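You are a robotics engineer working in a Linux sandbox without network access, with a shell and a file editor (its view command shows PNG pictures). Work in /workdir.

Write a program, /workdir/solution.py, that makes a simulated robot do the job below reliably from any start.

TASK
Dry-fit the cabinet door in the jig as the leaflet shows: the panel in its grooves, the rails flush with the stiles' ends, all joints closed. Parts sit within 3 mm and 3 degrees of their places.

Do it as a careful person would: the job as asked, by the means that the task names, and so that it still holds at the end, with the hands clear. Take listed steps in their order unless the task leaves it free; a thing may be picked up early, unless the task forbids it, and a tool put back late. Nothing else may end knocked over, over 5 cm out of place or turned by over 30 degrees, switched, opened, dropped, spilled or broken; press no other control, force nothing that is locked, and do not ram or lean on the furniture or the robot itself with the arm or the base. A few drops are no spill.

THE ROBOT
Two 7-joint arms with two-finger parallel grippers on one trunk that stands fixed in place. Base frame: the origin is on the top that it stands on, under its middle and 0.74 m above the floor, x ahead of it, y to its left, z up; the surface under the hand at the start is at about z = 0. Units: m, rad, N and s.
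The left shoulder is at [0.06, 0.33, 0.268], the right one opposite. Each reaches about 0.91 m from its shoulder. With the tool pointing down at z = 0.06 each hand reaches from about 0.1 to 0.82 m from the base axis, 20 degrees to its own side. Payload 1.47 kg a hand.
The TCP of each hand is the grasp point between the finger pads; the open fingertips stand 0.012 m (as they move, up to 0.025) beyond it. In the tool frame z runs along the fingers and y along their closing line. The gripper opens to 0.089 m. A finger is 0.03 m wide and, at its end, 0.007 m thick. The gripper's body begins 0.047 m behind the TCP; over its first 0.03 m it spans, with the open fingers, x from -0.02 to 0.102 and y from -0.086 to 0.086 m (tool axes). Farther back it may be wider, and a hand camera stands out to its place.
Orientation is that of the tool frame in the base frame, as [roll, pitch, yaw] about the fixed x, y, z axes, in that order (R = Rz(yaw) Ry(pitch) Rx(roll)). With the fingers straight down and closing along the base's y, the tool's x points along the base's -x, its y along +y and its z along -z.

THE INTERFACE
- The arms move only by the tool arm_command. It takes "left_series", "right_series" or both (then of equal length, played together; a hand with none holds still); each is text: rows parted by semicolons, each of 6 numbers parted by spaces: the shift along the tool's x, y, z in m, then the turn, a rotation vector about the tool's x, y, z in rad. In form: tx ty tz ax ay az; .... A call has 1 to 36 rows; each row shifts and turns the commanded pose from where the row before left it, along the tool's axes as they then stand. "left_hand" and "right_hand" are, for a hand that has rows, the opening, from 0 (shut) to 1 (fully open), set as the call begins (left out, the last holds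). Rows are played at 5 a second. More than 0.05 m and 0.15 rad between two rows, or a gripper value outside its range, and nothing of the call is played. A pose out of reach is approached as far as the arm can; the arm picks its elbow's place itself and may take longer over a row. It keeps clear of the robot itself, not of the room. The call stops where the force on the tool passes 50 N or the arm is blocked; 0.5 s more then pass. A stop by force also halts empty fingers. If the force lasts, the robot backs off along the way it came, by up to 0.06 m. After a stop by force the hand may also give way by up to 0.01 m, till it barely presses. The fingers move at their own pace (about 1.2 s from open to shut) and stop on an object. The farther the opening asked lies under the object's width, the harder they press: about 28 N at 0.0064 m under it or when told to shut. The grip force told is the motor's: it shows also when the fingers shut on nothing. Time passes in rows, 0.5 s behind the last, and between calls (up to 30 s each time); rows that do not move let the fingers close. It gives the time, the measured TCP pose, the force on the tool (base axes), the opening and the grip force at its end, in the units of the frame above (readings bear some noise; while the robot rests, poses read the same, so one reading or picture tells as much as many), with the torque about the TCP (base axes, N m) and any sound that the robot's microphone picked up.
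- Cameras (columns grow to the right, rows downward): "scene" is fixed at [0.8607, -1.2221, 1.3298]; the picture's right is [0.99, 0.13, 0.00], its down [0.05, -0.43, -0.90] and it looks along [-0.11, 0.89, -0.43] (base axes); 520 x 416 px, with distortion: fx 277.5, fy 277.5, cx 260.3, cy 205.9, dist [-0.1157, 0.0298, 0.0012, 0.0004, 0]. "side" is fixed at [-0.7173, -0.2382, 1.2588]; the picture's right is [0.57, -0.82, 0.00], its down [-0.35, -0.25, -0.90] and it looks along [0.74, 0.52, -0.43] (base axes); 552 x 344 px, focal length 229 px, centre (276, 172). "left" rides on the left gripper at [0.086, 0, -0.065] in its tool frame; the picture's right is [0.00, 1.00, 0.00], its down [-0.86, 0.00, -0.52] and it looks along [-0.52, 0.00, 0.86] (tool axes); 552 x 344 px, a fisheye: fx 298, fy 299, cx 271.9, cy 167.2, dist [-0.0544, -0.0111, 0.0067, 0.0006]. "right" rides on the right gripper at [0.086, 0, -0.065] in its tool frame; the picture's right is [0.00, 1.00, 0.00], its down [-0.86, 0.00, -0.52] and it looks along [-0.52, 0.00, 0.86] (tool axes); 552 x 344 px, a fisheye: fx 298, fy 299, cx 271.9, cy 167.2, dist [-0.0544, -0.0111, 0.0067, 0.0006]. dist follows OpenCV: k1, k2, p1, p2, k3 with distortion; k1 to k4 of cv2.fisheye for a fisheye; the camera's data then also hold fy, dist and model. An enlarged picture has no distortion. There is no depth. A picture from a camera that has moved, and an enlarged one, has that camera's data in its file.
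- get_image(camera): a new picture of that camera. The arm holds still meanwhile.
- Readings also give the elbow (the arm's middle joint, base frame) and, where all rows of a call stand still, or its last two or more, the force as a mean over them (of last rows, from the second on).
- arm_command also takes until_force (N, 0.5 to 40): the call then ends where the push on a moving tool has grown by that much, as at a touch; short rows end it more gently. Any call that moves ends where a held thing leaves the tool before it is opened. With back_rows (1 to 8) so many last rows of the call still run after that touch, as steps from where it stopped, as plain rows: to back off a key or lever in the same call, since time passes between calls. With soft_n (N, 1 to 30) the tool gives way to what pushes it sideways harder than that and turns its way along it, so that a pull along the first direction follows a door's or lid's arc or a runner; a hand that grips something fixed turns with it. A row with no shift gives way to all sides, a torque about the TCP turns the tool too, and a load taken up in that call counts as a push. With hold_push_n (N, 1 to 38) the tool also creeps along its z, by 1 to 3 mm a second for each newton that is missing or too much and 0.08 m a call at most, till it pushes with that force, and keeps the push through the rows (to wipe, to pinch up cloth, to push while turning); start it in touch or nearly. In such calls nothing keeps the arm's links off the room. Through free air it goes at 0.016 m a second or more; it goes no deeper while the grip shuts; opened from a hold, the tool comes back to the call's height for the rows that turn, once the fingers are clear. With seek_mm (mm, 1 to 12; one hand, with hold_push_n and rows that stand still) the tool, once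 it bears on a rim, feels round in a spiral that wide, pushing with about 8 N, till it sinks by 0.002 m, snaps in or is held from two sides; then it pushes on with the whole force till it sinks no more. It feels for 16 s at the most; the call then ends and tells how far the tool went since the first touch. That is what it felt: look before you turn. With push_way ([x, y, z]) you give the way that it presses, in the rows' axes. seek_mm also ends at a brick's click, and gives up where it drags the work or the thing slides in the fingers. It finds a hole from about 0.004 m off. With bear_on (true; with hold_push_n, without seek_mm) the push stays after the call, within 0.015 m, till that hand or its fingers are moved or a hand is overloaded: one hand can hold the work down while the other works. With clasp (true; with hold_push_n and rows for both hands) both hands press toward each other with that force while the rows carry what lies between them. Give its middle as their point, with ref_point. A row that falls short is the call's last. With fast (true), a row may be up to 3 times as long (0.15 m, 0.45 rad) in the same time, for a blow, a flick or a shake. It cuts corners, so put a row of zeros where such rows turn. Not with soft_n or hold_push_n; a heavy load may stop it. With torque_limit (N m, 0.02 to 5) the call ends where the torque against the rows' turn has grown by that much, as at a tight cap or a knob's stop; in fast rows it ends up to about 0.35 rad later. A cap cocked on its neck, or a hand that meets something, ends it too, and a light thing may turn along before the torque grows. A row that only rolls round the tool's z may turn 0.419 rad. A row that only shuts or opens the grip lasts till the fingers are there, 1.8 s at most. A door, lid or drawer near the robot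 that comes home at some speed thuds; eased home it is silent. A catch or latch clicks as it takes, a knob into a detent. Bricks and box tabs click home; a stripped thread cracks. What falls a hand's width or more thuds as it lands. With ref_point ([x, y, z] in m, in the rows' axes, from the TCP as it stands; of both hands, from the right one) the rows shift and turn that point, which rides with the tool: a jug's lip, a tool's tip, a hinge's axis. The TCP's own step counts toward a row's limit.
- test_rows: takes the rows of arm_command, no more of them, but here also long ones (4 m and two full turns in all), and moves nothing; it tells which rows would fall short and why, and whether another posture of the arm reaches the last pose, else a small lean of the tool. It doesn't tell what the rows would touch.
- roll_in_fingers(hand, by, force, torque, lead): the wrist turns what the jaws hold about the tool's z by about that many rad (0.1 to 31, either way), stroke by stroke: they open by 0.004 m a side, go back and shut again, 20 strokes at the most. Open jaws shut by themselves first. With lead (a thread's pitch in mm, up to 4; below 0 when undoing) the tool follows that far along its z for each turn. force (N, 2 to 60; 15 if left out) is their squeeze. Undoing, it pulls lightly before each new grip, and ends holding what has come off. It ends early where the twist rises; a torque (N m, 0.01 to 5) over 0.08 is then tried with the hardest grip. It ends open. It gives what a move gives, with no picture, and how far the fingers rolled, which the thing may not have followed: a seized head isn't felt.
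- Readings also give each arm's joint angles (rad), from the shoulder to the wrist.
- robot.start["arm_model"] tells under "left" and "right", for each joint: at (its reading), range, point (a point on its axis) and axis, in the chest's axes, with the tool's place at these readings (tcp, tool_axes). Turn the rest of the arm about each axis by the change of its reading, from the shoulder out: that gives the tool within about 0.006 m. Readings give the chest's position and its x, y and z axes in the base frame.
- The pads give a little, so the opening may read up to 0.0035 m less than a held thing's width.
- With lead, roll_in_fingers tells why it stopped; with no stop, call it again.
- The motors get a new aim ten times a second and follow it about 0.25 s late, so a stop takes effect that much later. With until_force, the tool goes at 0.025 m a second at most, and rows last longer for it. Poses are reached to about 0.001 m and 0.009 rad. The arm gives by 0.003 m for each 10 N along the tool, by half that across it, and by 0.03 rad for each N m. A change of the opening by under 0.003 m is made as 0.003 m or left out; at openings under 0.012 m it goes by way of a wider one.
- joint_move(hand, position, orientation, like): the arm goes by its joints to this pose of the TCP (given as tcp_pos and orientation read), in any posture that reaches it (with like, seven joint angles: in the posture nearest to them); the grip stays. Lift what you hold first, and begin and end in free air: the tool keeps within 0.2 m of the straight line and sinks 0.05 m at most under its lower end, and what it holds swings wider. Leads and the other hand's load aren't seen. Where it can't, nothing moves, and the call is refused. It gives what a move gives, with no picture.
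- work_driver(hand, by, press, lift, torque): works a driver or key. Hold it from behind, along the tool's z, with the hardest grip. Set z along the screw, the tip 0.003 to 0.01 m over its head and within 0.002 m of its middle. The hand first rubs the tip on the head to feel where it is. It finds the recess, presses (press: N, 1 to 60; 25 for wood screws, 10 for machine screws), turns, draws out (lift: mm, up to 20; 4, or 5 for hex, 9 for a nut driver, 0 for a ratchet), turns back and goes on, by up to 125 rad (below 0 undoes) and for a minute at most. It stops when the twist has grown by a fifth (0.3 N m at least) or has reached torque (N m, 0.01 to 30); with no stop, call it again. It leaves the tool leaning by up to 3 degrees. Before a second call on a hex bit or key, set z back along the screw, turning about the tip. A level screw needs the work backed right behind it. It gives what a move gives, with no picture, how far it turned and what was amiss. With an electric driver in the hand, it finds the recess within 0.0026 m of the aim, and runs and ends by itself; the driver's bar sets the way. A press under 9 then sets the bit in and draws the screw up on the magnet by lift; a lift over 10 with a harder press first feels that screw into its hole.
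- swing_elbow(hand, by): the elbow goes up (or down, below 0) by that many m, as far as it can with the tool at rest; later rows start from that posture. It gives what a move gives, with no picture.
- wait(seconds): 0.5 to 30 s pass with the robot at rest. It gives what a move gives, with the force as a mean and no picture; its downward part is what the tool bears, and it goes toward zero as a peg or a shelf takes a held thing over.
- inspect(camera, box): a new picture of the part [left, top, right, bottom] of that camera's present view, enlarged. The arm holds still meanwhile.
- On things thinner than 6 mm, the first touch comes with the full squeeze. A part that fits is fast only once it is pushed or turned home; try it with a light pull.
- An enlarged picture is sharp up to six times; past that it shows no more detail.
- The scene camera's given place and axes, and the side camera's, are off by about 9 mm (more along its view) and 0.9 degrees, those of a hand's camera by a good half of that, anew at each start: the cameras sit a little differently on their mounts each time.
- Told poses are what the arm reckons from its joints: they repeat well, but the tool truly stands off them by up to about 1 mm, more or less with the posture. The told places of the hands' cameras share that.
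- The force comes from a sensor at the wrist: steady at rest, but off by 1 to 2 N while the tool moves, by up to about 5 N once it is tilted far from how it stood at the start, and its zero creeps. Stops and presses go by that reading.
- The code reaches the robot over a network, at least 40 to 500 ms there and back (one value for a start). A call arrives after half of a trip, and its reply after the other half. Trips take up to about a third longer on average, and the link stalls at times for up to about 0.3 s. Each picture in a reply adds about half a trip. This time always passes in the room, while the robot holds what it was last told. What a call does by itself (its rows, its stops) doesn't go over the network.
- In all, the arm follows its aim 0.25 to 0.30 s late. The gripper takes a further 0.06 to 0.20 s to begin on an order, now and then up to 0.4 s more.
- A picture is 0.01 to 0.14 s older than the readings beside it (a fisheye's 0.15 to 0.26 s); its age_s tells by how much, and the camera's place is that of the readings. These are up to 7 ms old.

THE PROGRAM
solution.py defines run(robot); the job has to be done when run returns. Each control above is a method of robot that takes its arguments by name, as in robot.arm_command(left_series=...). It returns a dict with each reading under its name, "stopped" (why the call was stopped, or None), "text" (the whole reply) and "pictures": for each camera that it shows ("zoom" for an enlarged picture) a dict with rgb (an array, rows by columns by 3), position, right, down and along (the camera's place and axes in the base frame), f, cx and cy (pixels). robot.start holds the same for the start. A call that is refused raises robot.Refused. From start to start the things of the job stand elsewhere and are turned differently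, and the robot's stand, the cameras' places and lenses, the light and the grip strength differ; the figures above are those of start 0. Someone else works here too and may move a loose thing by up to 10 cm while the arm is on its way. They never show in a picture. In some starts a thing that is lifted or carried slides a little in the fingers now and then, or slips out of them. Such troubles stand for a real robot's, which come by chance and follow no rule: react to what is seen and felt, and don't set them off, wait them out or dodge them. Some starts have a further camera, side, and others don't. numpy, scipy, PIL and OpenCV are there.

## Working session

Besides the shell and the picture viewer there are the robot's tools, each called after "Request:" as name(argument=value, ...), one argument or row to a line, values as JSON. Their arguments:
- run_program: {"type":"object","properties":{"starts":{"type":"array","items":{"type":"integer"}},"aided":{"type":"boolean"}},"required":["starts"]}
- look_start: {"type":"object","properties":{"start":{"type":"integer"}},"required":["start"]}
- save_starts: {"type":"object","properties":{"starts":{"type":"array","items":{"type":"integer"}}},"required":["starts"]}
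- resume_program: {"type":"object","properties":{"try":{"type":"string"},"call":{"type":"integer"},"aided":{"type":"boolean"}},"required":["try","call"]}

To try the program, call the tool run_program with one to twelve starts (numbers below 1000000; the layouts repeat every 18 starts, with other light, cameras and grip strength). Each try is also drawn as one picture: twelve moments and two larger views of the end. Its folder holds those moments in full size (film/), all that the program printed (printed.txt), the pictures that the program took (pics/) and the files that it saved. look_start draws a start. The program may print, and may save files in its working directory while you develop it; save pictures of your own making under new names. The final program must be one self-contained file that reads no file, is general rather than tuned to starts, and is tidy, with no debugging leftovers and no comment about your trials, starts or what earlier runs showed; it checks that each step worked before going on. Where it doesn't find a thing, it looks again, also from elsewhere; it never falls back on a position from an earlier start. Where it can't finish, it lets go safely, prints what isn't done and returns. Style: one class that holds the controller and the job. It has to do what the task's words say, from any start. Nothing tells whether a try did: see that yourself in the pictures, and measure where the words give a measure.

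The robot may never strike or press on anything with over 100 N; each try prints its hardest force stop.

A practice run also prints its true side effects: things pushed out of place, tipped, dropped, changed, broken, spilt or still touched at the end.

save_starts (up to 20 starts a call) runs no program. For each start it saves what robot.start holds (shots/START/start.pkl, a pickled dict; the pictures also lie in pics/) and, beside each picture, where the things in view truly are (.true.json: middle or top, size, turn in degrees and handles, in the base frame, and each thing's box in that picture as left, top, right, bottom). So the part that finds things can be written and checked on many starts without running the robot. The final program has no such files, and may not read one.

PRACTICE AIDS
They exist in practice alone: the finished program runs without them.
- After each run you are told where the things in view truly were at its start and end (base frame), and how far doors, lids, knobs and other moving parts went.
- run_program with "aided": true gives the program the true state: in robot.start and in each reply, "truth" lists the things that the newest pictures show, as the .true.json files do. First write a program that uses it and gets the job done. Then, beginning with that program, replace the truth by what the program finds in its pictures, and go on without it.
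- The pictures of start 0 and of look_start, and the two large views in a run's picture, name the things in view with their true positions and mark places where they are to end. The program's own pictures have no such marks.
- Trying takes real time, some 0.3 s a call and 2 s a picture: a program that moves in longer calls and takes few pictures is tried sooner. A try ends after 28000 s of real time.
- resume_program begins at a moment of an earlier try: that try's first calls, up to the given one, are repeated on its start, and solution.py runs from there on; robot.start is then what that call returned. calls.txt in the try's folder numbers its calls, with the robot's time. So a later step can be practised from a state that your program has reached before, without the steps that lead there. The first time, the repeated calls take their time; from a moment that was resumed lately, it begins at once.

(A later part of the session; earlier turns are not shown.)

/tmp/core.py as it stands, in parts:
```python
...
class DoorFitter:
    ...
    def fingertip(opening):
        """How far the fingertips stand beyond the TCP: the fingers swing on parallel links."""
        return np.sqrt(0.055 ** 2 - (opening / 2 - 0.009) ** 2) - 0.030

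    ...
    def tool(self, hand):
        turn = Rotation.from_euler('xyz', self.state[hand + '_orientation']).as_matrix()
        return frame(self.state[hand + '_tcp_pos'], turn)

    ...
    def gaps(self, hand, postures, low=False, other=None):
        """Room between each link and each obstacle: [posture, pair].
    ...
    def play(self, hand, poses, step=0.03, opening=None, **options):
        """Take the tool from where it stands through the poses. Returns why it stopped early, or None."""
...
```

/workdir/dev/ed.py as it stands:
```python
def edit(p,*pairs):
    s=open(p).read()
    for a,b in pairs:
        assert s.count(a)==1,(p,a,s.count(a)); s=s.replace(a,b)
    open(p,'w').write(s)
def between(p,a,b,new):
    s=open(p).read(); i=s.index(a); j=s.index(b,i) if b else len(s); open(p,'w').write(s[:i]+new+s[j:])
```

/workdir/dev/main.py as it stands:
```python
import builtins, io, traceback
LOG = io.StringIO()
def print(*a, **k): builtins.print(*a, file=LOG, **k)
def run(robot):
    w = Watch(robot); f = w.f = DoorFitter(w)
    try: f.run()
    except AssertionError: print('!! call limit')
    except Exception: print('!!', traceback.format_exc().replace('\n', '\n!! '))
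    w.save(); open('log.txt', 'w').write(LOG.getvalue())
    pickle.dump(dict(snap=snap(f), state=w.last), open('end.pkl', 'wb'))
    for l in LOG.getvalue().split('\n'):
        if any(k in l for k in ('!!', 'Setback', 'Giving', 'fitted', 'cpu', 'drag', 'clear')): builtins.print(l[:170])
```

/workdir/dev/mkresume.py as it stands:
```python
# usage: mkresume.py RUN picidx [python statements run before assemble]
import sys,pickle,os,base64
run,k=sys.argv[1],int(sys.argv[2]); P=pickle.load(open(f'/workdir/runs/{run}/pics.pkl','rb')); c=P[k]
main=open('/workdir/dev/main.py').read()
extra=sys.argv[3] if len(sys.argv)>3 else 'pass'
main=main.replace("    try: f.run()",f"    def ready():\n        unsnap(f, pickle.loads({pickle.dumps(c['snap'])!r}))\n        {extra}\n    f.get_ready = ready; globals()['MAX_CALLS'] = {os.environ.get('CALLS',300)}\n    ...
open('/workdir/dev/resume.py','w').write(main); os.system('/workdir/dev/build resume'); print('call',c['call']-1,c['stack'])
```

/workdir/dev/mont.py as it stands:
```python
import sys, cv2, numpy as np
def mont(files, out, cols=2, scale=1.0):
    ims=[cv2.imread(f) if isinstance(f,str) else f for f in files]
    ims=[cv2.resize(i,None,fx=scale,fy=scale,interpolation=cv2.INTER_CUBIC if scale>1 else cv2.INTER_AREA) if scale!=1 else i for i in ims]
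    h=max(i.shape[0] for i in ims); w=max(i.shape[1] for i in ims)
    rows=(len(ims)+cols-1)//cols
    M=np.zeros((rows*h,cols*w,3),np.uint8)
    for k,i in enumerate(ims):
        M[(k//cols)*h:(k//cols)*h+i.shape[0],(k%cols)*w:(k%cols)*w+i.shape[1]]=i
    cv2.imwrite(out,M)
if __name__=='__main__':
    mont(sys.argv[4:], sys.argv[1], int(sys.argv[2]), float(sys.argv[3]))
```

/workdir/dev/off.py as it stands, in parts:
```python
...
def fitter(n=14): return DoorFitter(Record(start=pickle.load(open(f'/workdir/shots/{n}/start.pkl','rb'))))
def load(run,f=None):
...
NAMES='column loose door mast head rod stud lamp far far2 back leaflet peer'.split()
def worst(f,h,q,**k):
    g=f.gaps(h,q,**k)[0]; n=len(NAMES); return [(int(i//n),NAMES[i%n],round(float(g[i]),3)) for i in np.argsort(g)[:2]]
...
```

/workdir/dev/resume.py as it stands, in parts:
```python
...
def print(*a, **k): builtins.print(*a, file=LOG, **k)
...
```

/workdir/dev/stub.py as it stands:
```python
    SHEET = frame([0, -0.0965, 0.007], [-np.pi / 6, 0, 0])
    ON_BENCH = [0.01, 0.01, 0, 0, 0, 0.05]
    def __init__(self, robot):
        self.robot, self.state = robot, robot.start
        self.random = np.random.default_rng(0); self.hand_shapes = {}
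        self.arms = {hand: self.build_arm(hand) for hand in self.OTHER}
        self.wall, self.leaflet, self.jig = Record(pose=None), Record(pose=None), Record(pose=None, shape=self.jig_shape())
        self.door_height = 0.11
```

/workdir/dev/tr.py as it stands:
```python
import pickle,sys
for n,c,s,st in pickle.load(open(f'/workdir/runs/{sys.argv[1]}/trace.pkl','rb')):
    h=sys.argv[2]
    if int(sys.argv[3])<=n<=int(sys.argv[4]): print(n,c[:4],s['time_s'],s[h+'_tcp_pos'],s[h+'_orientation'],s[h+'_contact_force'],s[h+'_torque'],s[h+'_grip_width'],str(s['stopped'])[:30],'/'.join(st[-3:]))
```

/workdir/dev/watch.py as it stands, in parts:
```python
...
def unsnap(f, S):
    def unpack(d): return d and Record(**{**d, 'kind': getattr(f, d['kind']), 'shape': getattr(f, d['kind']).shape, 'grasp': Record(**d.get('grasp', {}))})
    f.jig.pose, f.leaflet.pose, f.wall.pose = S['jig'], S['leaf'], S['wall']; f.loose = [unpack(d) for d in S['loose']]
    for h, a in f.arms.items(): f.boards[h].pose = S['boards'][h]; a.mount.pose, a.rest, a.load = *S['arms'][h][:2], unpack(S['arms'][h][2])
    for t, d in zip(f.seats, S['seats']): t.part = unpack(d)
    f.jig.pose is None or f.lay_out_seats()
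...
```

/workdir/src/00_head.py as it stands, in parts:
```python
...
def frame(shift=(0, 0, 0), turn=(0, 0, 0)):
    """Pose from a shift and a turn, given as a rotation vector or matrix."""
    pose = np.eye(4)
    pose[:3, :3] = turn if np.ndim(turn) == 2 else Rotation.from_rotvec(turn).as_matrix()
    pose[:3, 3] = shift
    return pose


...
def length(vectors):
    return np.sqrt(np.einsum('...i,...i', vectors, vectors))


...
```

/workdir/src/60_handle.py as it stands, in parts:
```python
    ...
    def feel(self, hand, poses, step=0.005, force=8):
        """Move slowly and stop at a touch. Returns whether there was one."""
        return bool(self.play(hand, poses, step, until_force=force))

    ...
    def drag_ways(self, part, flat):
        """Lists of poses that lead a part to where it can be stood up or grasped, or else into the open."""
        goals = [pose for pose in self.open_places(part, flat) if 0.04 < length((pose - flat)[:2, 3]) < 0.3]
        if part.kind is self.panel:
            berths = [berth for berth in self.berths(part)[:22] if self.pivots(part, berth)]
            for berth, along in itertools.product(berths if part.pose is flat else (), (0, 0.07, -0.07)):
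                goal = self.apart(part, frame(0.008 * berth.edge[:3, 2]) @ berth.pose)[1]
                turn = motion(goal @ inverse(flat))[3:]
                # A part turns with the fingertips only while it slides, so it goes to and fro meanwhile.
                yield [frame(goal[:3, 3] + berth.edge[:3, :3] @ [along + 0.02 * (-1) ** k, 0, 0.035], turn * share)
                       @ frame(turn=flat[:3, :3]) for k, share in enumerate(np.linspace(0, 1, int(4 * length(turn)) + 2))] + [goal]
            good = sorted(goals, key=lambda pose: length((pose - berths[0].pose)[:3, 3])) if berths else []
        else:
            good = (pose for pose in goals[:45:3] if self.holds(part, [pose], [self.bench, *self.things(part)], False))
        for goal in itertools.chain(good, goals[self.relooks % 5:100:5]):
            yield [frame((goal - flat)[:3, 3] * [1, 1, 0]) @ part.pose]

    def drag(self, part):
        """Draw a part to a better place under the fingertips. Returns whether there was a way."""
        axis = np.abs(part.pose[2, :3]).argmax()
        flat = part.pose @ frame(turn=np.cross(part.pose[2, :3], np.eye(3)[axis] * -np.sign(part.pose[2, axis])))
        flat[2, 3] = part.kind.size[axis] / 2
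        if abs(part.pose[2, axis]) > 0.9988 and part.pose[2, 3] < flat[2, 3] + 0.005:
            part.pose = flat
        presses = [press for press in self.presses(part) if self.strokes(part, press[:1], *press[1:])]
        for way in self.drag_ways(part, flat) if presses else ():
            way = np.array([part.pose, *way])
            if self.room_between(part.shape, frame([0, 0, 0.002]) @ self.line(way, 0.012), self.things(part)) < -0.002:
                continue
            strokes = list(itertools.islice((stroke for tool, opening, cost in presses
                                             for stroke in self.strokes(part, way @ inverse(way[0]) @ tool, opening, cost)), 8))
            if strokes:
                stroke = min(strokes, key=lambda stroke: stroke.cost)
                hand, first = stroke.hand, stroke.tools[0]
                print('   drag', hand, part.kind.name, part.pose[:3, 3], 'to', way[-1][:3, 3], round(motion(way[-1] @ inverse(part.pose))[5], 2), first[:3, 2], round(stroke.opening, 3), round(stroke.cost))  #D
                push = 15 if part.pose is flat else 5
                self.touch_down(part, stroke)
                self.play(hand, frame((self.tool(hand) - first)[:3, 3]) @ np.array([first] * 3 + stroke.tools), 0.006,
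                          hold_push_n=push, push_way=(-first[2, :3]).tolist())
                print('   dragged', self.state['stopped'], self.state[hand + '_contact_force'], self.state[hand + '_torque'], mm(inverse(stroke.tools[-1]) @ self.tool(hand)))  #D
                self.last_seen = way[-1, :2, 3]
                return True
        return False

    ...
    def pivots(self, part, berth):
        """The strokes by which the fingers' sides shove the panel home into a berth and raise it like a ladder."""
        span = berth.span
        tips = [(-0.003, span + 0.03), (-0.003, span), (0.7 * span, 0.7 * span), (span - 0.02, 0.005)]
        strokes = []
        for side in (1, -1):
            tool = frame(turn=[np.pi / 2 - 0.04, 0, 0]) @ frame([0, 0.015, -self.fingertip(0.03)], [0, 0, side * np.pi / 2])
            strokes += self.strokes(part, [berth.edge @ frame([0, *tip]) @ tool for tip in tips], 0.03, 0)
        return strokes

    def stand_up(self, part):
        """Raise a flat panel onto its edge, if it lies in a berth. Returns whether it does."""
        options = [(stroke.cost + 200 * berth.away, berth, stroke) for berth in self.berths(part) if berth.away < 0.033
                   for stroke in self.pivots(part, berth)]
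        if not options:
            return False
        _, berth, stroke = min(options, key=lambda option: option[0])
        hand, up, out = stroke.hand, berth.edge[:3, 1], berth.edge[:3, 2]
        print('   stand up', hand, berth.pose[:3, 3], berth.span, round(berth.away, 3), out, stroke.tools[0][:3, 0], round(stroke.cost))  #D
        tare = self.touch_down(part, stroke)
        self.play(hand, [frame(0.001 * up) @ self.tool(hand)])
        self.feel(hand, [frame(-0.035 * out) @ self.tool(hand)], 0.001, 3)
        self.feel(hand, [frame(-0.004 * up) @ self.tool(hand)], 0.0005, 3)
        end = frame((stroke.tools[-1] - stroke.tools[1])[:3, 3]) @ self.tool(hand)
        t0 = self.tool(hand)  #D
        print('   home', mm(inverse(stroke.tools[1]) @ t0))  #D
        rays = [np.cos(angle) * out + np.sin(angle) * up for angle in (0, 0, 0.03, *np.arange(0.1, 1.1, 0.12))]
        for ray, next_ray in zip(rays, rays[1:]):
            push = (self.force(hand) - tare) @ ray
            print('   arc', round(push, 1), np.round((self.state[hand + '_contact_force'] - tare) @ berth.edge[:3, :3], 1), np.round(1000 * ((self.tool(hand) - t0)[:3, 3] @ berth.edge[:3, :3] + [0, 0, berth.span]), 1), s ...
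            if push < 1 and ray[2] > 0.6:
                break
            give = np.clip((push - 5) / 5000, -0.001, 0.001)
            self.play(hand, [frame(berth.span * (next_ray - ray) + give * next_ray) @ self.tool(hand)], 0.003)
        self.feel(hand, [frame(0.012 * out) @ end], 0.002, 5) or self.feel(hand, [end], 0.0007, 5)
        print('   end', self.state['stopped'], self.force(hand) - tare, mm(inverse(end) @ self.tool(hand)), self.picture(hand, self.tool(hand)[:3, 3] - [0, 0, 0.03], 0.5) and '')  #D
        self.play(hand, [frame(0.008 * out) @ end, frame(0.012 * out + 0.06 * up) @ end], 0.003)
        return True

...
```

Request:
resume_program(
  try="027_start7",
  call=1086,
  aided=true,
)

```text
start 7: the program ran to its end; ended at 2476 s after 45 calls; force stops 0; side effects: none; picture: runs/029_start7/film.png
truly, at the start (base frame, m): door jig middle [0.477, -0.062, 0.055], turned 173.0 degrees; grooved stile middle [0.485, -0.388, 0.029], turned 167.0 degrees; tenoned rail middle [0.604, 0.239, 0.047], turned -56.0 degrees; tenoned rail middle [0.491, 0.42, 0.042], turned -86.0 degrees; thin door panel middle [0.456, 0.387, 0.056], turned 94.0 degrees; grooved stile middle [0.547, -0.285, 0.038], turned -177.0 degrees; leaflet middle [0.169, 0.016, 0.133], turned 88.0 degrees; stile board middle [0.545, -0.25, 0.011], turned 93.0 degrees; rail board middle [0.505, 0.39, 0.012], turned 94.0 degrees
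truly, at the end (base frame, m): door jig middle [0.477, -0.062, 0.055], turned 173.0 degrees; grooved stile middle [0.477, -0.062, 0.049], turned 173.0 degrees; tenoned rail middle [0.385, -0.05, 0.115], turned -8.0 degrees; tenoned rail middle [0.568, -0.074, 0.115], turned 172.0 degrees; thin door panel middle [0.382, 0.024, 0.047], turned 173.0 degrees; grooved stile middle [0.547, -0.285, 0.038], turned -177.0 degrees; leaflet middle [0.171, 0.016, 0.133], turned 87.0 degrees; rail board middle [0.504, 0.392, 0.012], turned 95.0 degrees; stile board middle [0.545, -0.25, 0.011], turned 93.0 degrees
cpu 2 calls 45 pics 11
```

```bash
cd /workdir && R=$(ls runs | tail -1) && echo $R && grep -v '^!!' runs/$R/log.txt | cut -c1-190 | head -60
```

```text
029_start7
   stand up right [0.3945 0.068  0.003 ] 0.094 0.005 [0.1372 0.9905 0.    ] [0.1371 0.9897 0.04  ] 0
<0>   sight right 0.61 [0.3 -0.5 1.4|-0 0 0]
   touch right [-0.6 0.7 -0.7|-9 -3 -2] [ 0.2 -0.1  0.1]
   home [-1.4 0.3 -0.5|-1 -5 -5]
<1>   arc 0.4 [-0.2  0.4  0.4] [ 0.1  0.  94. ] 
<2>   arc 2.5 [-0.7 -0.3  2.5] [ 0.1  0.5 93.7] 
<3>   arc 3.0 [-0.7 -0.3  3. ] [ 0.2  3.3 94.1] 
<4>   arc 3.5 [-0.  -0.1  3.5] [ 0.   9.7 93.6] 
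<5>   arc 3.6 [-0.1  0.3  3.6] [ 0.6 21.8 91.8] 
<6>   arc 4.0 [0.7 0.9 3.9] [ 0.8 32.8 88.8] 
<7>   arc 3.4 [0.2 1.3 3.2] [ 1.2 43.  84. ] 
<8>   arc 0.5 [-0.2  0.1  0.5] [ 0.3 50.5 76. ] 
<9>   arc -0.0 [-0.2 -0.3  0.2] [ 0.  59.6 68.7] 
<10>   end None [ 0.1  0.1 -0.1] [0.4 0.1 -0.2|-0 0 -0] 
True
cpu 2 calls 45 pics 11
```

```bash
cd /workdir && python3 - <<'E'
import sys; sys.path.insert(0,'dev')
from ed import *
p='src/60_handle.py'
edit(p,("tips = [(-0.003, span + 0.03),","tips = [(-0.003, span + berth.away + 0.01),"),
("-self.fingertip(0.03)]","-self.fingertip(0.056)]"),("for tip in tips], 0.03, 0)","for tip in tips], 0.056, 0)"),
("berth.away < 0.033","berth.away < 0.005 / berth.span"),
("frame(-0.035 * out) @ self.tool(hand)","frame(-(berth.away + 0.015) * out) @ self.tool(hand)"),
("push = 15 if part.pose is flat else 5","push = 9 if part.pose is flat else 5"),
("int(4 * length(turn)) + 2","int(7 * length(turn)) + 2"),
("""        end = frame((stroke.tools[-1]""","""        if abs((self.tool(hand) - stroke.tools[1])[:3, 3] @ out) > 0.005:
            raise RuntimeError('the panel does not come flush with the jig')
        end = frame((stroke.tools[-1]"""),
("        self.feel(hand, [frame(0.012 * out) @ end], 0.002, 5) or self.feel(hand, [end], 0.0007, 5)\n",
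"        if not self.feel(hand, [frame(0.012 * out) @ end], 0.002, 5):\n            self.feel(hand, [end], 0.0007, 5)\n"),
("self.play(hand, [frame(0.008 * out) @ end, frame(0.012 * out + 0.06 * up) @ end], 0.003)","self.play(hand, [frame(0.008 * out), frame(0.012 * out + 0.06 * up)] @ self.tool(hand), 0.003)"))
E
tail -1 runs/029_start7/calls.txt; CALLS=400 dev/py dev/mkresume.py 029_start7 10 "f.last_seen = np.array([0.39, 0.07]); f.clear_hands()"
```

```text
1131 2476.3 s arm_command
call 43 ['_run_module_as_main', '_run_code', '<module>', 'run', 'exp', 'stand_up']
```

Request:
resume_program(
  try="029_start7",
  call=1131,
  aided=true,
)

```text
start 7: the program ran to its end; ended at 2834 s after 158 calls; force stops 0; side effects: none; picture: runs/030_start7/film.png
truly, at the start (base frame, m): door jig middle [0.477, -0.062, 0.055], turned 173.0 degrees; grooved stile middle [0.485, -0.388, 0.029], turned 167.0 degrees; tenoned rail middle [0.604, 0.239, 0.047], turned -56.0 degrees; tenoned rail middle [0.491, 0.42, 0.042], turned -86.0 degrees; thin door panel middle [0.456, 0.387, 0.056], turned 94.0 degrees; grooved stile middle [0.547, -0.285, 0.038], turned -177.0 degrees; leaflet middle [0.169, 0.016, 0.133], turned 88.0 degrees; stile board middle [0.545, -0.25, 0.011], turned 93.0 degrees; rail board middle [0.505, 0.39, 0.012], turned 94.0 degrees
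truly, at the end (base frame, m): door jig middle [0.477, -0.062, 0.055], turned 173.0 degrees; grooved stile middle [0.477, -0.062, 0.049], turned 173.0 degrees; tenoned rail middle [0.386, -0.05, 0.115], turned -7.0 degrees; tenoned rail middle [0.568, -0.074, 0.115], turned 173.0 degrees; thin door panel middle [0.478, -0.062, 0.114], turned 173.0 degrees; grooved stile middle [0.477, -0.062, 0.182], turned 173.0 degrees; rail board middle [0.504, 0.392, 0.012], turned 95.0 degrees; stile board middle [0.545, -0.25, 0.011], turned 93.0 degrees
The door is dry-fitted.
cpu 16 calls 158 pics 28
```

```bash
cd /workdir && R=$(ls runs | tail -1) && echo $R && grep -v '^!!' runs/$R/log.txt | cut -c1-190 | head -70
```

```text
030_start7
<0><1><2><3>   find panel [0.82, 0.82, 0.82]
<4><5><6>   examine panel 0.81 [0.4 0.4 1.1|-3 9 -1]
32 panel r w6 o[22, 32] t[ 26   0 -26] lean30 c7 None
<7>   sight right 0.76 [-0.1 0.8 -0.0|-0 0 -0]
<8>   sight right 0.74 [-0.1 -1.1 -0.2|-0 0 -0]
   gripped 0.0059 [0.8, -0.1, -0.3] [0.1 -0.5 0.1|-2 7 4]
   weight panel 0.8 False
<9><10>   gauge 0.76 [0.83, 0.75] slip [1.6 -0.4 4.0|-1 63 1] off [2.1 0.1 -24.8|-5 69 0]
<11><12>   gauge 0.79 [0.86, 0.74] slip [-0.4 0.1 0.4|-2 12 -2] off [-0.3 -0.2 -0.2|1 8 -2]
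   lower 0 0 [0.9 0.0 0.6|-1 -1 -6] [0.6, -2.0, 3.8] [-0.08, 0.29, 0.08] False
<13><14>   check panel 0.68 [-0.3 0.1 -0.0|-0 -4 -0]
<15><16><17>   examine stile 0.91 [0.2 -0.3 -0.4|-3 -1 0]
91 top stile r w19 o[45, 45] t[  0   0 -10] lean0 c3 None
<18>   sight right 0.82 [0.0 0.6 0.2|0 0 0]
<19>   sight right 0.76 [-0.2 -0.4 0.1|-0 -0 0]
   gripped 0.0187 [-0.8, 0.1, 0.2] [-0.1 -0.3 -0.3|1 -4 1]
   weight stile 1.8 False
<20><21>   gauge 0.81 [0.76, 0.76] slip [0.8 0.2 6.8|0 3 1] off [0.8 -0.6 -22.0|-1 -1 1]
<22><23>   gauge 0.84 [0.86, 0.75] slip [-0.0 0.3 -0.2|-0 0 3] off [-0.1 0.8 0.2|0 -1 4]
   lower 0 0 [0.7 -0.2 0.3|0 -1 -5] [-1.7, -0.2, 5.2] [-0.07, 0.29, -0.03] False
<24><25>   check top stile 0.89 [-0.9 0.0 0.2|0 6 0]
<26><27>   check bottom stile 0.79 [0.1 0.0 0.4|-0 -4 -0]
   check first rail 0.85 [-0.0 -0.0 0.0|-0 -1 0]
   check second rail 0.9 [0.6 0.0 -0.0|-0 3 0]
   check top stile 0.88 [-0.8 -0.0 0.3|-0 5 -0]
The door is dry-fitted.
cpu 16 calls 158 pics 28
```

```bash
cd /workdir && dev/build && mkdir -p backup && cp -r src backup/src_031
```

```text
(no output)
```

Request:
run_program(
  starts=[6,8,9,10,11,13,15,16,17,1],
  aided=true,
)

```text
start 6: the program ran to its end; ended at 266 s after 100 calls; force stops 0; side effects: none; picture: runs/031_start6/film.png
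truly, at the start (base frame, m): door jig middle [0.446, 0.035, 0.055], turned 142.0 degrees; grooved stile middle [0.511, -0.151, 0.029], turned 175.0 degrees; tenoned rail middle [0.359, 0.338, 0.047], turned 43.0 degrees; tenoned rail middle [0.613, 0.275, 0.047], turned 58.0 degrees; thin door panel middle [0.42, 0.349, 0.056], turned 82.0 degrees; grooved stile middle [0.505, -0.344, 0.038], turned -171.0 degrees; leaflet middle [0.165, 0.003, 0.133], turned 87.0 degrees; stile board middle [0.499, -0.31, 0.011], turned 99.0 degrees
truly, at the end (base frame, m): door jig middle [0.446, 0.035, 0.055], turned 142.0 degrees; grooved stile middle [0.511, -0.151, 0.029], turned 175.0 degrees; tenoned rail middle [0.359, 0.338, 0.047], turned 43.0 degrees; tenoned rail middle [0.613, 0.275, 0.047], turned 58.0 degrees; thin door panel middle [0.42, 0.349, 0.056], turned 82.0 degrees; grooved stile middle [0.505, -0.344, 0.038], turned -171.0 degrees; stile board middle [0.499, -0.31, 0.011], turned 99.0 degrees
!! 39 arm_command the right upper arm leant on something, up to 16 N [1.855, -1.049, -0.007, 2.84, -0.628, 1.246, 0.422]
!! 40 arm_command the right upper arm leant on something, up to 9 N [1.857, -1.056, -0.003, 2.861, -0.606, 1.271, 0.422]
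Setback: the leaflet did not come along.
!! 57 arm_command the right upper arm leant on something, up to 15 N [1.899, -1.054, -0.037, 2.834, -0.651, 1.271, 0.438]
!! 58 arm_command the right upper arm leant on something, up to 9 N [1.895, -1.042, -0.024, 2.854, -0.632, 1.29, 0.454]
Setback: the leaflet did not come along.
!! 87 arm_command the right upper arm leant on something, up to 14 N [1.909, -1.058, -0.054, 2.834, -0.658, 1.271, 0.436]
!! 88 arm_command the right upper arm leant on something, up to 9 N [1.904, -1.045, -0.021, 2.857, -0.637, 1.297, 0.471]
Giving up: the leaflet did not come along.
Not fitted: bottom stile, first rail, second rail, panel, top stile.
cpu 26 calls 100 pics 15

start 8: the program ran to its end; ended at 1246 s after 534 calls; force stops 0; side effects: none; picture: runs/031_start8/film.png
truly, at the start (base frame, m): door jig middle [0.499, 0.01, 0.055], turned 126.0 degrees; grooved stile middle [0.542, -0.356, 0.029], turned 179.0 degrees; tenoned rail middle [0.628, 0.252, 0.047], turned 96.0 degrees; tenoned rail middle [0.406, 0.293, 0.047], turned 24.0 degrees; thin door panel middle [0.432, 0.387, 0.056], turned 112.0 degrees; grooved stile middle [0.47, -0.284, 0.038], turned -177.0 degrees; leaflet middle [0.208, 0.033, 0.133], turned 89.0 degrees; stile board middle [0.468, -0.249, 0.011], turned 93.0 degrees; rail board middle [0.473, 0.404, 0.012], turned 112.0 degrees
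truly, at the end (base frame, m): door jig middle [0.499, 0.01, 0.055], turned 126.0 degrees; grooved stile middle [0.499, 0.01, 0.049], turned -54.0 degrees; tenoned rail middle [0.554, -0.064, 0.115], turned 126.0 degrees; tenoned rail middle [0.444, 0.084, 0.115], turned -54.0 degrees; thin door panel middle [0.499, 0.01, 0.114], turned 126.0 degrees; grooved stile middle [0.499, 0.01, 0.182], turned 126.0 degrees; rail board middle [0.473, 0.404, 0.012], turned 112.0 degrees; stile board middle [0.467, -0.247, 0.011], turned 93.0 degrees
The door is dry-fitted.
cpu 85 calls 534 pics 90

start 9: the program ran to its end; ended at 1708 s after 747 calls; force stops 0; side effects: none; picture: runs/031_start9/film.png
truly, at the start (base frame, m): door jig middle [0.478, 0.121, 0.055], turned 172.0 degrees; grooved stile middle [0.551, -0.152, 0.035], turned 46.0 degrees; tenoned rail middle [0.531, 0.495, 0.047], turned -42.0 degrees; tenoned rail middle [0.357, 0.276, 0.015], turned 1.0 degrees; thin door panel middle [0.418, 0.355, 0.056], turned 90.0 degrees; grooved stile middle [0.524, -0.296, 0.038], turned 175.0 degrees; leaflet middle [0.197, 0.014, 0.133], turned 92.0 degrees
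truly, at the end (base frame, m): door jig middle [0.478, 0.121, 0.055], turned 172.0 degrees; grooved stile middle [0.479, 0.121, 0.049], turned -8.0 degrees; tenoned rail middle [0.387, 0.135, 0.115], turned -8.0 degrees; tenoned rail middle [0.57, 0.107, 0.115], turned 172.0 degrees; thin door panel middle [0.48, 0.121, 0.114], turned -9.0 degrees; grooved stile middle [0.46, -0.044, 0.01], turned -159.0 degrees; rail board middle [0.463, 0.355, 0.012], turned 90.0 degrees; stile board middle [0.527, -0.261, 0.011], turned 85.0 degrees
truly, parts that move: work light head turns from 0 (shut) to 60 (open) degrees: 0 at the start, 0 to 0 on the way, 0 at the end
248 Setback: the stile is no longer where it was.
632 Setback: the stile slipped out of the right hand.
!! 687 arm_command stopped in row 4 (right hand): the held thing left the tool; the commanded pose is now the measured one [-0.272, 0.424, -0.016, 1.304, 0.007, 1.421, -0
687 Setback: the stile slipped out of the right hand.
!! 743 arm_command stopped in row 6 (left hand): the held thing left the tool; the commanded pose is now the measured one [0.468, 0.332, 0.098, 1.698, 0.278, 1.157, 0.922
743 Setback: the stile slipped out of the left hand.
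Giving up: the stile slipped out of the left hand.
Not fitted: top stile.
cpu 134 calls 747 pics 120

start 10: the program ran to its end; ended at 1504 s after 623 calls; force stops 0; side effects: none; picture: runs/031_start10/film.png
truly, at the start (base frame, m): door jig middle [0.551, 0.03, 0.055], turned -64.0 degrees; grooved stile middle [0.482, -0.263, 0.038], turned -160.0 degrees; tenoned rail middle [0.363, 0.28, 0.047], turned -108.0 degrees; tenoned rail middle [0.495, 0.459, 0.047], turned -151.0 degrees; thin door panel middle [0.442, 0.351, 0.056], turned 86.0 degrees; grooved stile middle [0.506, -0.329, 0.038], turned -160.0 degrees; rail board middle [0.487, 0.348, 0.012], turned 86.0 degrees; leaflet middle [0.206, -0.017, 0.133], turned 86.0 degrees; stile board middle [0.494, -0.296, 0.011], turned 110.0 degrees
truly, at the end (base frame, m): door jig middle [0.551, 0.03, 0.055], turned -65.0 degrees; grooved stile middle [0.551, 0.031, 0.049], turned -65.0 degrees; tenoned rail middle [0.591, -0.053, 0.115], turned 116.0 degrees; tenoned rail middle [0.512, 0.113, 0.115], turned -64.0 degrees; thin door panel middle [0.551, 0.03, 0.114], turned -65.0 degrees; grooved stile middle [0.551, 0.03, 0.182], turned -64.0 degrees; rail board middle [0.487, 0.348, 0.012], turned 86.0 degrees; stile board middle [0.494, -0.296, 0.011], turned 110.0 degrees
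The door is dry-fitted.
cpu 92 calls 623 pics 98

start 11: the program ran to its end; ended at 1349 s after 589 calls; force stops 0; side effects: none; picture: runs/031_start11/film.png
truly, at the start (base frame, m): 
truly, at the end (base frame, m): door jig middle [0.548, 0.066, 0.055], turned -64.0 degrees; grooved stile middle [0.548, 0.066, 0.049], turned -64.0 degrees; tenoned rail middle [0.589, -0.016, 0.115], turned 117.0 degrees; tenoned rail middle [0.508, 0.148, 0.115], turned -64.0 degrees; thin door panel middle [0.548, 0.066, 0.114], turned -63.0 degrees; grooved stile middle [0.549, 0.066, 0.182], turned -63.0 degrees; rail board middle [0.495, 0.367, 0.012], turned 86.0 degrees; stile board middle [0.517, -0.296, 0.011], turned 94.0 degrees
The door is dry-fitted.
cpu 121 calls 589 pics 94

start 13: the program ran to its end; ended at 1699 s after 763 calls; force stops 0; side effects: none; picture: runs/031_start13/film.png
truly, at the start (base frame, m): 
truly, at the end (base frame, m): door jig middle [0.515, -0.064, 0.055], turned -2.0 degrees; grooved stile middle [0.516, -0.064, 0.049], turned -2.0 degrees; tenoned rail middle [0.607, -0.068, 0.115], turned 178.0 degrees; tenoned rail middle [0.424, -0.06, 0.115], turned -3.0 degrees; thin door panel middle [0.515, -0.064, 0.114], turned -3.0 degrees; grooved stile middle [0.515, -0.064, 0.182], turned 177.0 degrees; rail board middle [0.484, 0.379, 0.012], turned 87.0 degrees; stile board middle [0.478, -0.29, 0.011], turned 96.0 degrees
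253 Setback: the stile slipped out of the right hand.
The door is dry-fitted.
cpu 115 calls 763 pics 107

start 15: the program ran to its end; ended at 1889 s after 789 calls; force stops 0; side effects: none; picture: runs/031_start15/film.png
truly, at the start (base frame, m): 
truly, at the end (base frame, m): door jig middle [0.525, 0.055, 0.055], turned -123.0 degrees; grooved stile middle [0.525, 0.056, 0.049], turned -123.0 degrees; tenoned rail middle [0.575, 0.132, 0.115], turned -123.0 degrees; tenoned rail middle [0.475, -0.022, 0.115], turned 58.0 degrees; thin door panel middle [0.526, 0.056, 0.114], turned 57.0 degrees; grooved stile middle [0.525, 0.055, 0.182], turned -123.0 degrees; stile board middle [0.486, -0.339, 0.011], turned 88.0 degrees; rail board middle [0.464, 0.379, 0.012], turned 76.0 degrees
!! 424 arm_command stopped in row 8 (left hand): the held thing left the tool; the commanded pose is now the measured one [0.049, 0.274, -0.501, 2.117, 1.082, 1.649, -2.4
424 Setback: the rail slipped out of the left hand.
The door is dry-fitted.
cpu 145 calls 789 pics 105

start 16: the program ran to its end; ended at 1794 s after 736 calls; force stops 0; side effects: none; picture: runs/031_start16/film.png
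truly, at the start (base frame, m): door jig middle [0.455, 0.062, 0.055], turned 92.0 degrees; grooved stile middle [0.435, -0.13, 0.029], turned -2.0 degrees; tenoned rail middle [0.36, 0.395, 0.047], turned -65.0 degrees; tenoned rail middle [0.588, 0.302, 0.047], turned -149.0 degrees; thin door panel middle [0.44, 0.372, 0.056], turned 90.0 degrees; grooved stile middle [0.485, -0.311, 0.038], turned 166.0 degrees; leaflet middle [0.177, -0.046, 0.133], turned 87.0 degrees
truly, at the end (base frame, m): door jig middle [0.455, 0.062, 0.055], turned 92.0 degrees; grooved stile middle [0.455, 0.061, 0.049], turned 92.0 degrees; tenoned rail middle [0.459, -0.03, 0.115], turned 92.0 degrees; tenoned rail middle [0.452, 0.153, 0.115], turned -88.0 degrees; thin door panel middle [0.455, 0.061, 0.114], turned 92.0 degrees; grooved stile middle [0.455, 0.062, 0.182], turned -88.0 degrees; rail board middle [0.486, 0.372, 0.012], turned 90.0 degrees; stile board middle [0.494, -0.277, 0.011], turned 75.0 degrees
254 Setback: the stile slipped out of the left hand.
295 Setback: the stile is no longer where it was.
The door is dry-fitted.
cpu 113 calls 736 pics 140

start 17: the program ran to its end; ended at 276 s after 124 calls; force stops 0; side effects: none; picture: runs/031_start17/film.png
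truly, at the start (base frame, m): door jig middle [0.475, -0.006, 0.055], turned -169.0 degrees; grooved stile middle [0.442, -0.203, 0.037], turned -30.0 degrees; tenoned rail middle [0.631, 0.34, 0.047], turned 99.0 degrees; tenoned rail middle [0.513, 0.494, 0.047], turned -170.0 degrees; thin door panel middle [0.443, 0.301, 0.056], turned 65.0 degrees; grooved stile middle [0.476, -0.323, 0.038], turned 175.0 degrees; rail board middle [0.484, 0.282, 0.012], turned 65.0 degrees; leaflet middle [0.198, 0.042, 0.133], turned 88.0 degrees; stile board middle [0.479, -0.288, 0.011], turned 85.0 degrees
truly, at the end (base frame, m): door jig middle [0.475, -0.006, 0.055], turned -169.0 degrees; grooved stile middle [0.442, -0.203, 0.037], turned -30.0 degrees; tenoned rail middle [0.631, 0.34, 0.047], turned 99.0 degrees; tenoned rail middle [0.513, 0.494, 0.047], turned -170.0 degrees; thin door panel middle [0.443, 0.301, 0.056], turned 65.0 degrees; grooved stile middle [0.476, -0.323, 0.038], turned 175.0 degrees; stile board middle [0.479, -0.288, 0.011], turned 85.0 degrees
!! 102 arm_command the left forearm leant on something, up to 37 N [-1.381, -1.166, 0.482, 1.648, -0.387, 1.438, 1.033]
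!! 102 arm_command stopped in row 3 (left hand): the arm was blocked (forearm on something outside); the commanded pose is now the measured one [-1.381, -1.166, 0.482, 1.
!! 103 arm_command the left forearm leant on something, up to 11 N [-1.162, -1.21, 0.415, 1.703, -0.304, 1.41, 0.953]
!! 107 arm_command the left forearm leant on something, up to 30 N [-1.405, -1.175, 0.478, 1.658, -0.36, 1.414, 0.972]
!! 107 arm_command stopped in row 2 (left hand): the arm was blocked; the commanded pose is now the measured one [-1.405, -1.175, 0.478, 1.658, -0.36, 1.414, 0.972]
!! 108 arm_command the left forearm leant on something, up to 5 N [-1.168, -1.213, 0.403, 1.714, -0.246, 1.403, 0.909]
!! 115 arm_command the left forearm leant on something, up to 39 N [-1.396, -1.171, 0.483, 1.658, -0.37, 1.421, 0.972]
!! 115 arm_command stopped in row 3 (left hand): the arm was blocked (forearm on something outside); the commanded pose is now the measured one [-1.396, -1.171, 0.483, 1.
!! 116 arm_command the left forearm leant on something, up to 44 N [-1.161, -1.21, 0.405, 1.716, -0.251, 1.403, 0.916]
!! 121 arm_command the left forearm leant on something, up to 39 N [-1.365, -1.182, 0.475, 1.651, -0.37, 1.442, 0.956]
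!! 121 arm_command stopped in row 2 (left hand): the arm was blocked (forearm on something outside); the commanded pose is now the measured one [-1.365, -1.182, 0.475, 1.
Giving up: the left arm does not get through.
Not fitted: bottom stile, first rail, second rail, panel, top stile.
cpu 35 calls 124 pics 11

start 1: the program ran to its end; ended at 446 s after 179 calls; force stops 0; side effects: none; picture: runs/031_start1/film.png
truly, at the start (base frame, m): door jig middle [0.529, 0.128, 0.055], turned -2.0 degrees; grooved stile middle [0.508, -0.056, 0.029], turned 4.0 degrees; tenoned rail middle [0.379, 0.455, 0.047], turned -105.0 degrees; tenoned rail middle [0.472, 0.571, 0.051], turned 94.0 degrees; thin door panel middle [0.443, 0.493, 0.056], turned 89.0 degrees; grooved stile middle [0.498, -0.202, 0.038], turned -179.0 degrees; leaflet middle [0.19, 0.045, 0.133], turned 98.0 degrees; stile board middle [0.498, -0.167, 0.011], turned 91.0 degrees
truly, at the end (base frame, m): door jig middle [0.529, 0.128, 0.055], turned -2.0 degrees; grooved stile middle [0.508, -0.056, 0.029], turned 4.0 degrees; tenoned rail middle [0.379, 0.455, 0.047], turned -105.0 degrees; tenoned rail middle [0.472, 0.571, 0.051], turned 94.0 degrees; thin door panel middle [0.443, 0.493, 0.056], turned 89.0 degrees; grooved stile middle [0.498, -0.202, 0.038], turned -179.0 degrees; rail board middle [0.492, 0.492, 0.012], turned 89.0 degrees; stile board middle [0.498, -0.167, 0.011], turned 91.0 degrees
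!! 116 arm_command the left upper arm leant on something, up to 37 N [-0.187, 0.415, -0.129, 1.325, 0.059, 1.405, -0.171]
!! 117 arm_command the left upper arm leant on something, up to 25 N [-0.187, 0.415, -0.131, 1.325, 0.059, 1.405, -0.171]
Setback: the leaflet did not come along.
!! 139 arm_command the left upper arm leant on something, up to 34 N [-0.187, 0.415, -0.129, 1.325, 0.059, 1.405, -0.171]
!! 140 arm_command the left upper arm leant on something, up to 25 N [-0.187, 0.414, -0.131, 1.325, 0.059, 1.405, -0.171]
Setback: the leaflet did not come along.
!! 160 arm_command the left upper arm leant on something, up to 34 N [-0.187, 0.415, -0.129, 1.325, 0.059, 1.405, -0.171]
!! 161 arm_command the left upper arm leant on something, up to 27 N [-0.187, 0.415, -0.129, 1.325, 0.059, 1.405, -0.171]
!! 161 arm_command stopped in row 1 (left hand): the arm was blocked; the commanded pose is now the measured one [-0.187, 0.415, -0.129, 1.325, 0.059, 1.405, -0.171]
Giving up: the leaflet did not come along.
Not fitted: bottom stile, first rail, second rail, panel, top stile.
cpu 43 calls 179 pics 17
```

```bash
cd /workdir; for s in 6 1 17; do grep -v '^!!' runs/031_start$s/log.txt | cut -c1-150; done; cat > /tmp/t3.py <<'E'
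from off import *
from builtins import print
def end(run):
    E=pickle.load(open(f'runs/{run}/end.pkl','rb')); f=fitter(); f.state=E['state']; unsnap(f,E['snap']); return f
f=end('031_start6'); print(worst(f,'right',np.array([1.855, -1.049, -0.007, 2.84, -0.628, 1.246, 0.422]),low=True))
f=end('031_start1'); print(worst(f,'left',np.array([-0.187, 0.415, -0.129, 1.325, 0.059, 1.405, -0.171])))
f=end('031_start17')
for q in ([-1.381, -1.166, 0.482, 1.648, -0.387, 1.438, 1.033],[-1.405, -1.175, 0.478, 1.658, -0.36, 1.414, 0.972],[-1.365, -1.182, 0.475, 1.651, -0.37, 1.442, 0.956],[-1.161, -1.21, 0.405, 1.716, -0.251, 1.403, 0.916]):
    g=f.gaps('left',np.array(q))[0].reshape(7,-1); print([(int(i),NAMES[j],round(float(g[i,j]),3)) for i,j in zip(*np.nonzero(g<.058))])
E
dev/py /tmp/t3.py; python3 dev/tr.py 031_start6 right 36 43; python3 dev/tr.py 031_start1 right 113 119
```

```text
<0><1><2><3>calibrate right 0.78 [0.4464 0.0349 2.4857]
<4><5>find leaflet 0.77 [0.1651 0.0007 1.5213]
<6><7><8>find rod over the left arm 0.62 [ 0.0004  0.5214 -0.0028]
shift 0.08
<9><10>find leaflet 0.78 [ 0.1642 -0.0593  1.525 ]
Setback: the leaflet did not come along.
<11><12>find leaflet 0.73 [ 0.1605 -0.06    1.541 ]
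Setback: the leaflet did not come along.
<13><14>find leaflet 0.76 [ 0.1615 -0.0592  1.5527]
Giving up: the leaflet did not come along.
Not fitted: bottom stile, first rail, second rail, panel, top stile.
cpu 26 calls 100 pics 15
<0><1><2><3>calibrate right 0.83 [0.529  0.1284 3.1067]
<4><5>find leaflet 0.76 [0.1903 0.0441 1.7046]
<6><7><8>find rod over the left arm 0.72 [-0.0002  0.6225 -0.003 ]
shift 0.09
<9><10>find leaflet 0.78 [ 0.2005 -0.0442  1.7016]
<11><12>find leaflet 0.77 [0.1988 0.0082 1.7199]
Setback: the leaflet did not come along.
<13><14>find leaflet 0.72 [0.2002 0.007  1.7137]
Setback: the leaflet did not come along.
<15><16>find leaflet 0.81 [0.1987 0.009  1.705 ]
Giving up: the leaflet did not come along.
Not fitted: bottom stile, first rail, second rail, panel, top stile.
cpu 43 calls 179 pics 17
<0><1><2><3>calibrate right 0.79 [ 0.4742 -0.0057  0.1956]
<4><5>find leaflet 0.71 [0.1961 0.0404 1.5439]
<6><7><8>find rod over the left arm 0.52 [-0.0033  0.5335  0.0014]
shift 0.1
<9><10>find leaflet 0.68 [ 0.1966 -0.0505  1.5574]
Giving up: the left arm does not get through.
Not fitted: bottom stile, first rail, second rail, panel, top stile.
cpu 35 calls 124 pics 11
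[(4, 'column', 0.053), (6, 'mast', 0.059)]
[(0, 'leaflet', 0.021), (2, 'head', 0.06)]
[(0, 'leaflet', 0.035), (1, 'rod', 0.03), (2, 'rod', 0.018)]
[(0, 'leaflet', 0.029), (1, 'rod', 0.036), (2, 'rod', 0.02)]
[(0, 'leaflet', 0.033), (1, 'rod', 0.034), (2, 'mast', 0.055), (2, 'rod', 0.02)]
[(1, 'mast', 0.054), (1, 'rod', 0.043), (2, 'mast', 0.033), (2, 'rod', 0.03)]
36 arm_ 111.5 [0.1469, 0.0033, 0.3445] [2.597, -0.258, 1.677] [0.2, -0.1, 0.2] [0.03, 0.04, 0.03] 0.0888 None travel/follow/play
37 arm_ 114.5 [0.1168, 0.003, 0.256] [2.597, -0.255, 1.676] [-0.3, 0.2, -0.4] [0.0, -0.05, -0.02] 0.0599 None persist/slide_leaflet/play
38 arm_ 116.0 [0.117, 0.0034, 0.2543] [2.599, -0.262, 1.674] [-0.7, 0.1, -0.4] [0.02, -0.04, 0.04] 0.0028 None persist/slide_leaflet/play
39 arm_ 119.4 [0.1134, -0.0712, 0.2618] [2.595, -0.281, 1.682] [3.7, 16.1, 4.2] [0.22, 0.06, 0.19] 0.0028 None persist/slide_leaflet/play
40 arm_ 120.9 [0.1143, -0.0822, 0.2492] [2.604, -0.242, 1.665] [-0.4, 0.3, -0.1] [-0.01, -0.05, -0.03] 0.0605 None persist/slide_leaflet/play
41 arm_ 123.5 [0.143, -0.0772, 0.3446] [2.599, -0.253, 1.673] [0.1, 0.2, -0.3] [0.01, 0.0, 0.0] 0.0605 None persist/slide_leaflet/play
42 arm_ 125.0 [0.1424, -0.077, 0.3441] [2.597, -0.253, 1.673] [0.1, -0.2, -0.5] [0.07, -0.02, 0.03] 0.0888 None slide_leaflet/grip/play
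43 arm_ 130.8 [0.2615, -0.1962, 0.374] [2.728, 0.295, 0.216] [-0.5, 0.5, 0.1] [-0.07, -0.06, 0.04] 0.0888 None travel/follow/play
113 swin 270.8 [0.179, -0.0204, 0.3452] [2.599, -0.253, 1.854] [0.3, -0.3, 0.4] [0.02, 0.08, 0.05] 0.0888 None travel/follow/swing
114 arm_ 273.7 [0.1486, -0.0212, 0.2551] [2.6, -0.262, 1.852] [0.4, -0.3, 0.3] [0.02, 0.1, 0.05] 0.06 None persist/slide_leaflet/play
115 arm_ 275.1 [0.1493, -0.0199, 0.2548] [2.601, -0.257, 1.86] [-0.4, -0.4, 0.3] [0.04, 0.09, 0.01] 0.0032 None persist/slide_leaflet/play
116 arm_ 278.6 [0.1417, 0.0597, 0.258] [2.595, -0.234, 1.847] [4.7, -26.8, 9.3] [-0.56, -0.06, -0.01] 0.0032 None persist/slide_leaflet/play
117 arm_ 280.1 [0.1367, 0.0744, 0.2532] [2.597, -0.283, 1.864] [0.3, -0.5, 0.4] [0.05, 0.08, 0.06] 0.06 None persist/slide_leaflet/play
118 arm_ 282.5 [0.1687, 0.0675, 0.3451] [2.593, -0.264, 1.864] [0.1, -0.5, 0.5] [0.04, 0.05, 0.04] 0.06 None persist/slide_leaflet/play
119 arm_ 283.8 [0.1687, 0.0675, 0.3449] [2.593, -0.262, 1.864] [0.1, -0.3, 0.2] [0.03, 0.04, 0.04] 0.0888 None slide_leaflet/grip/play
```

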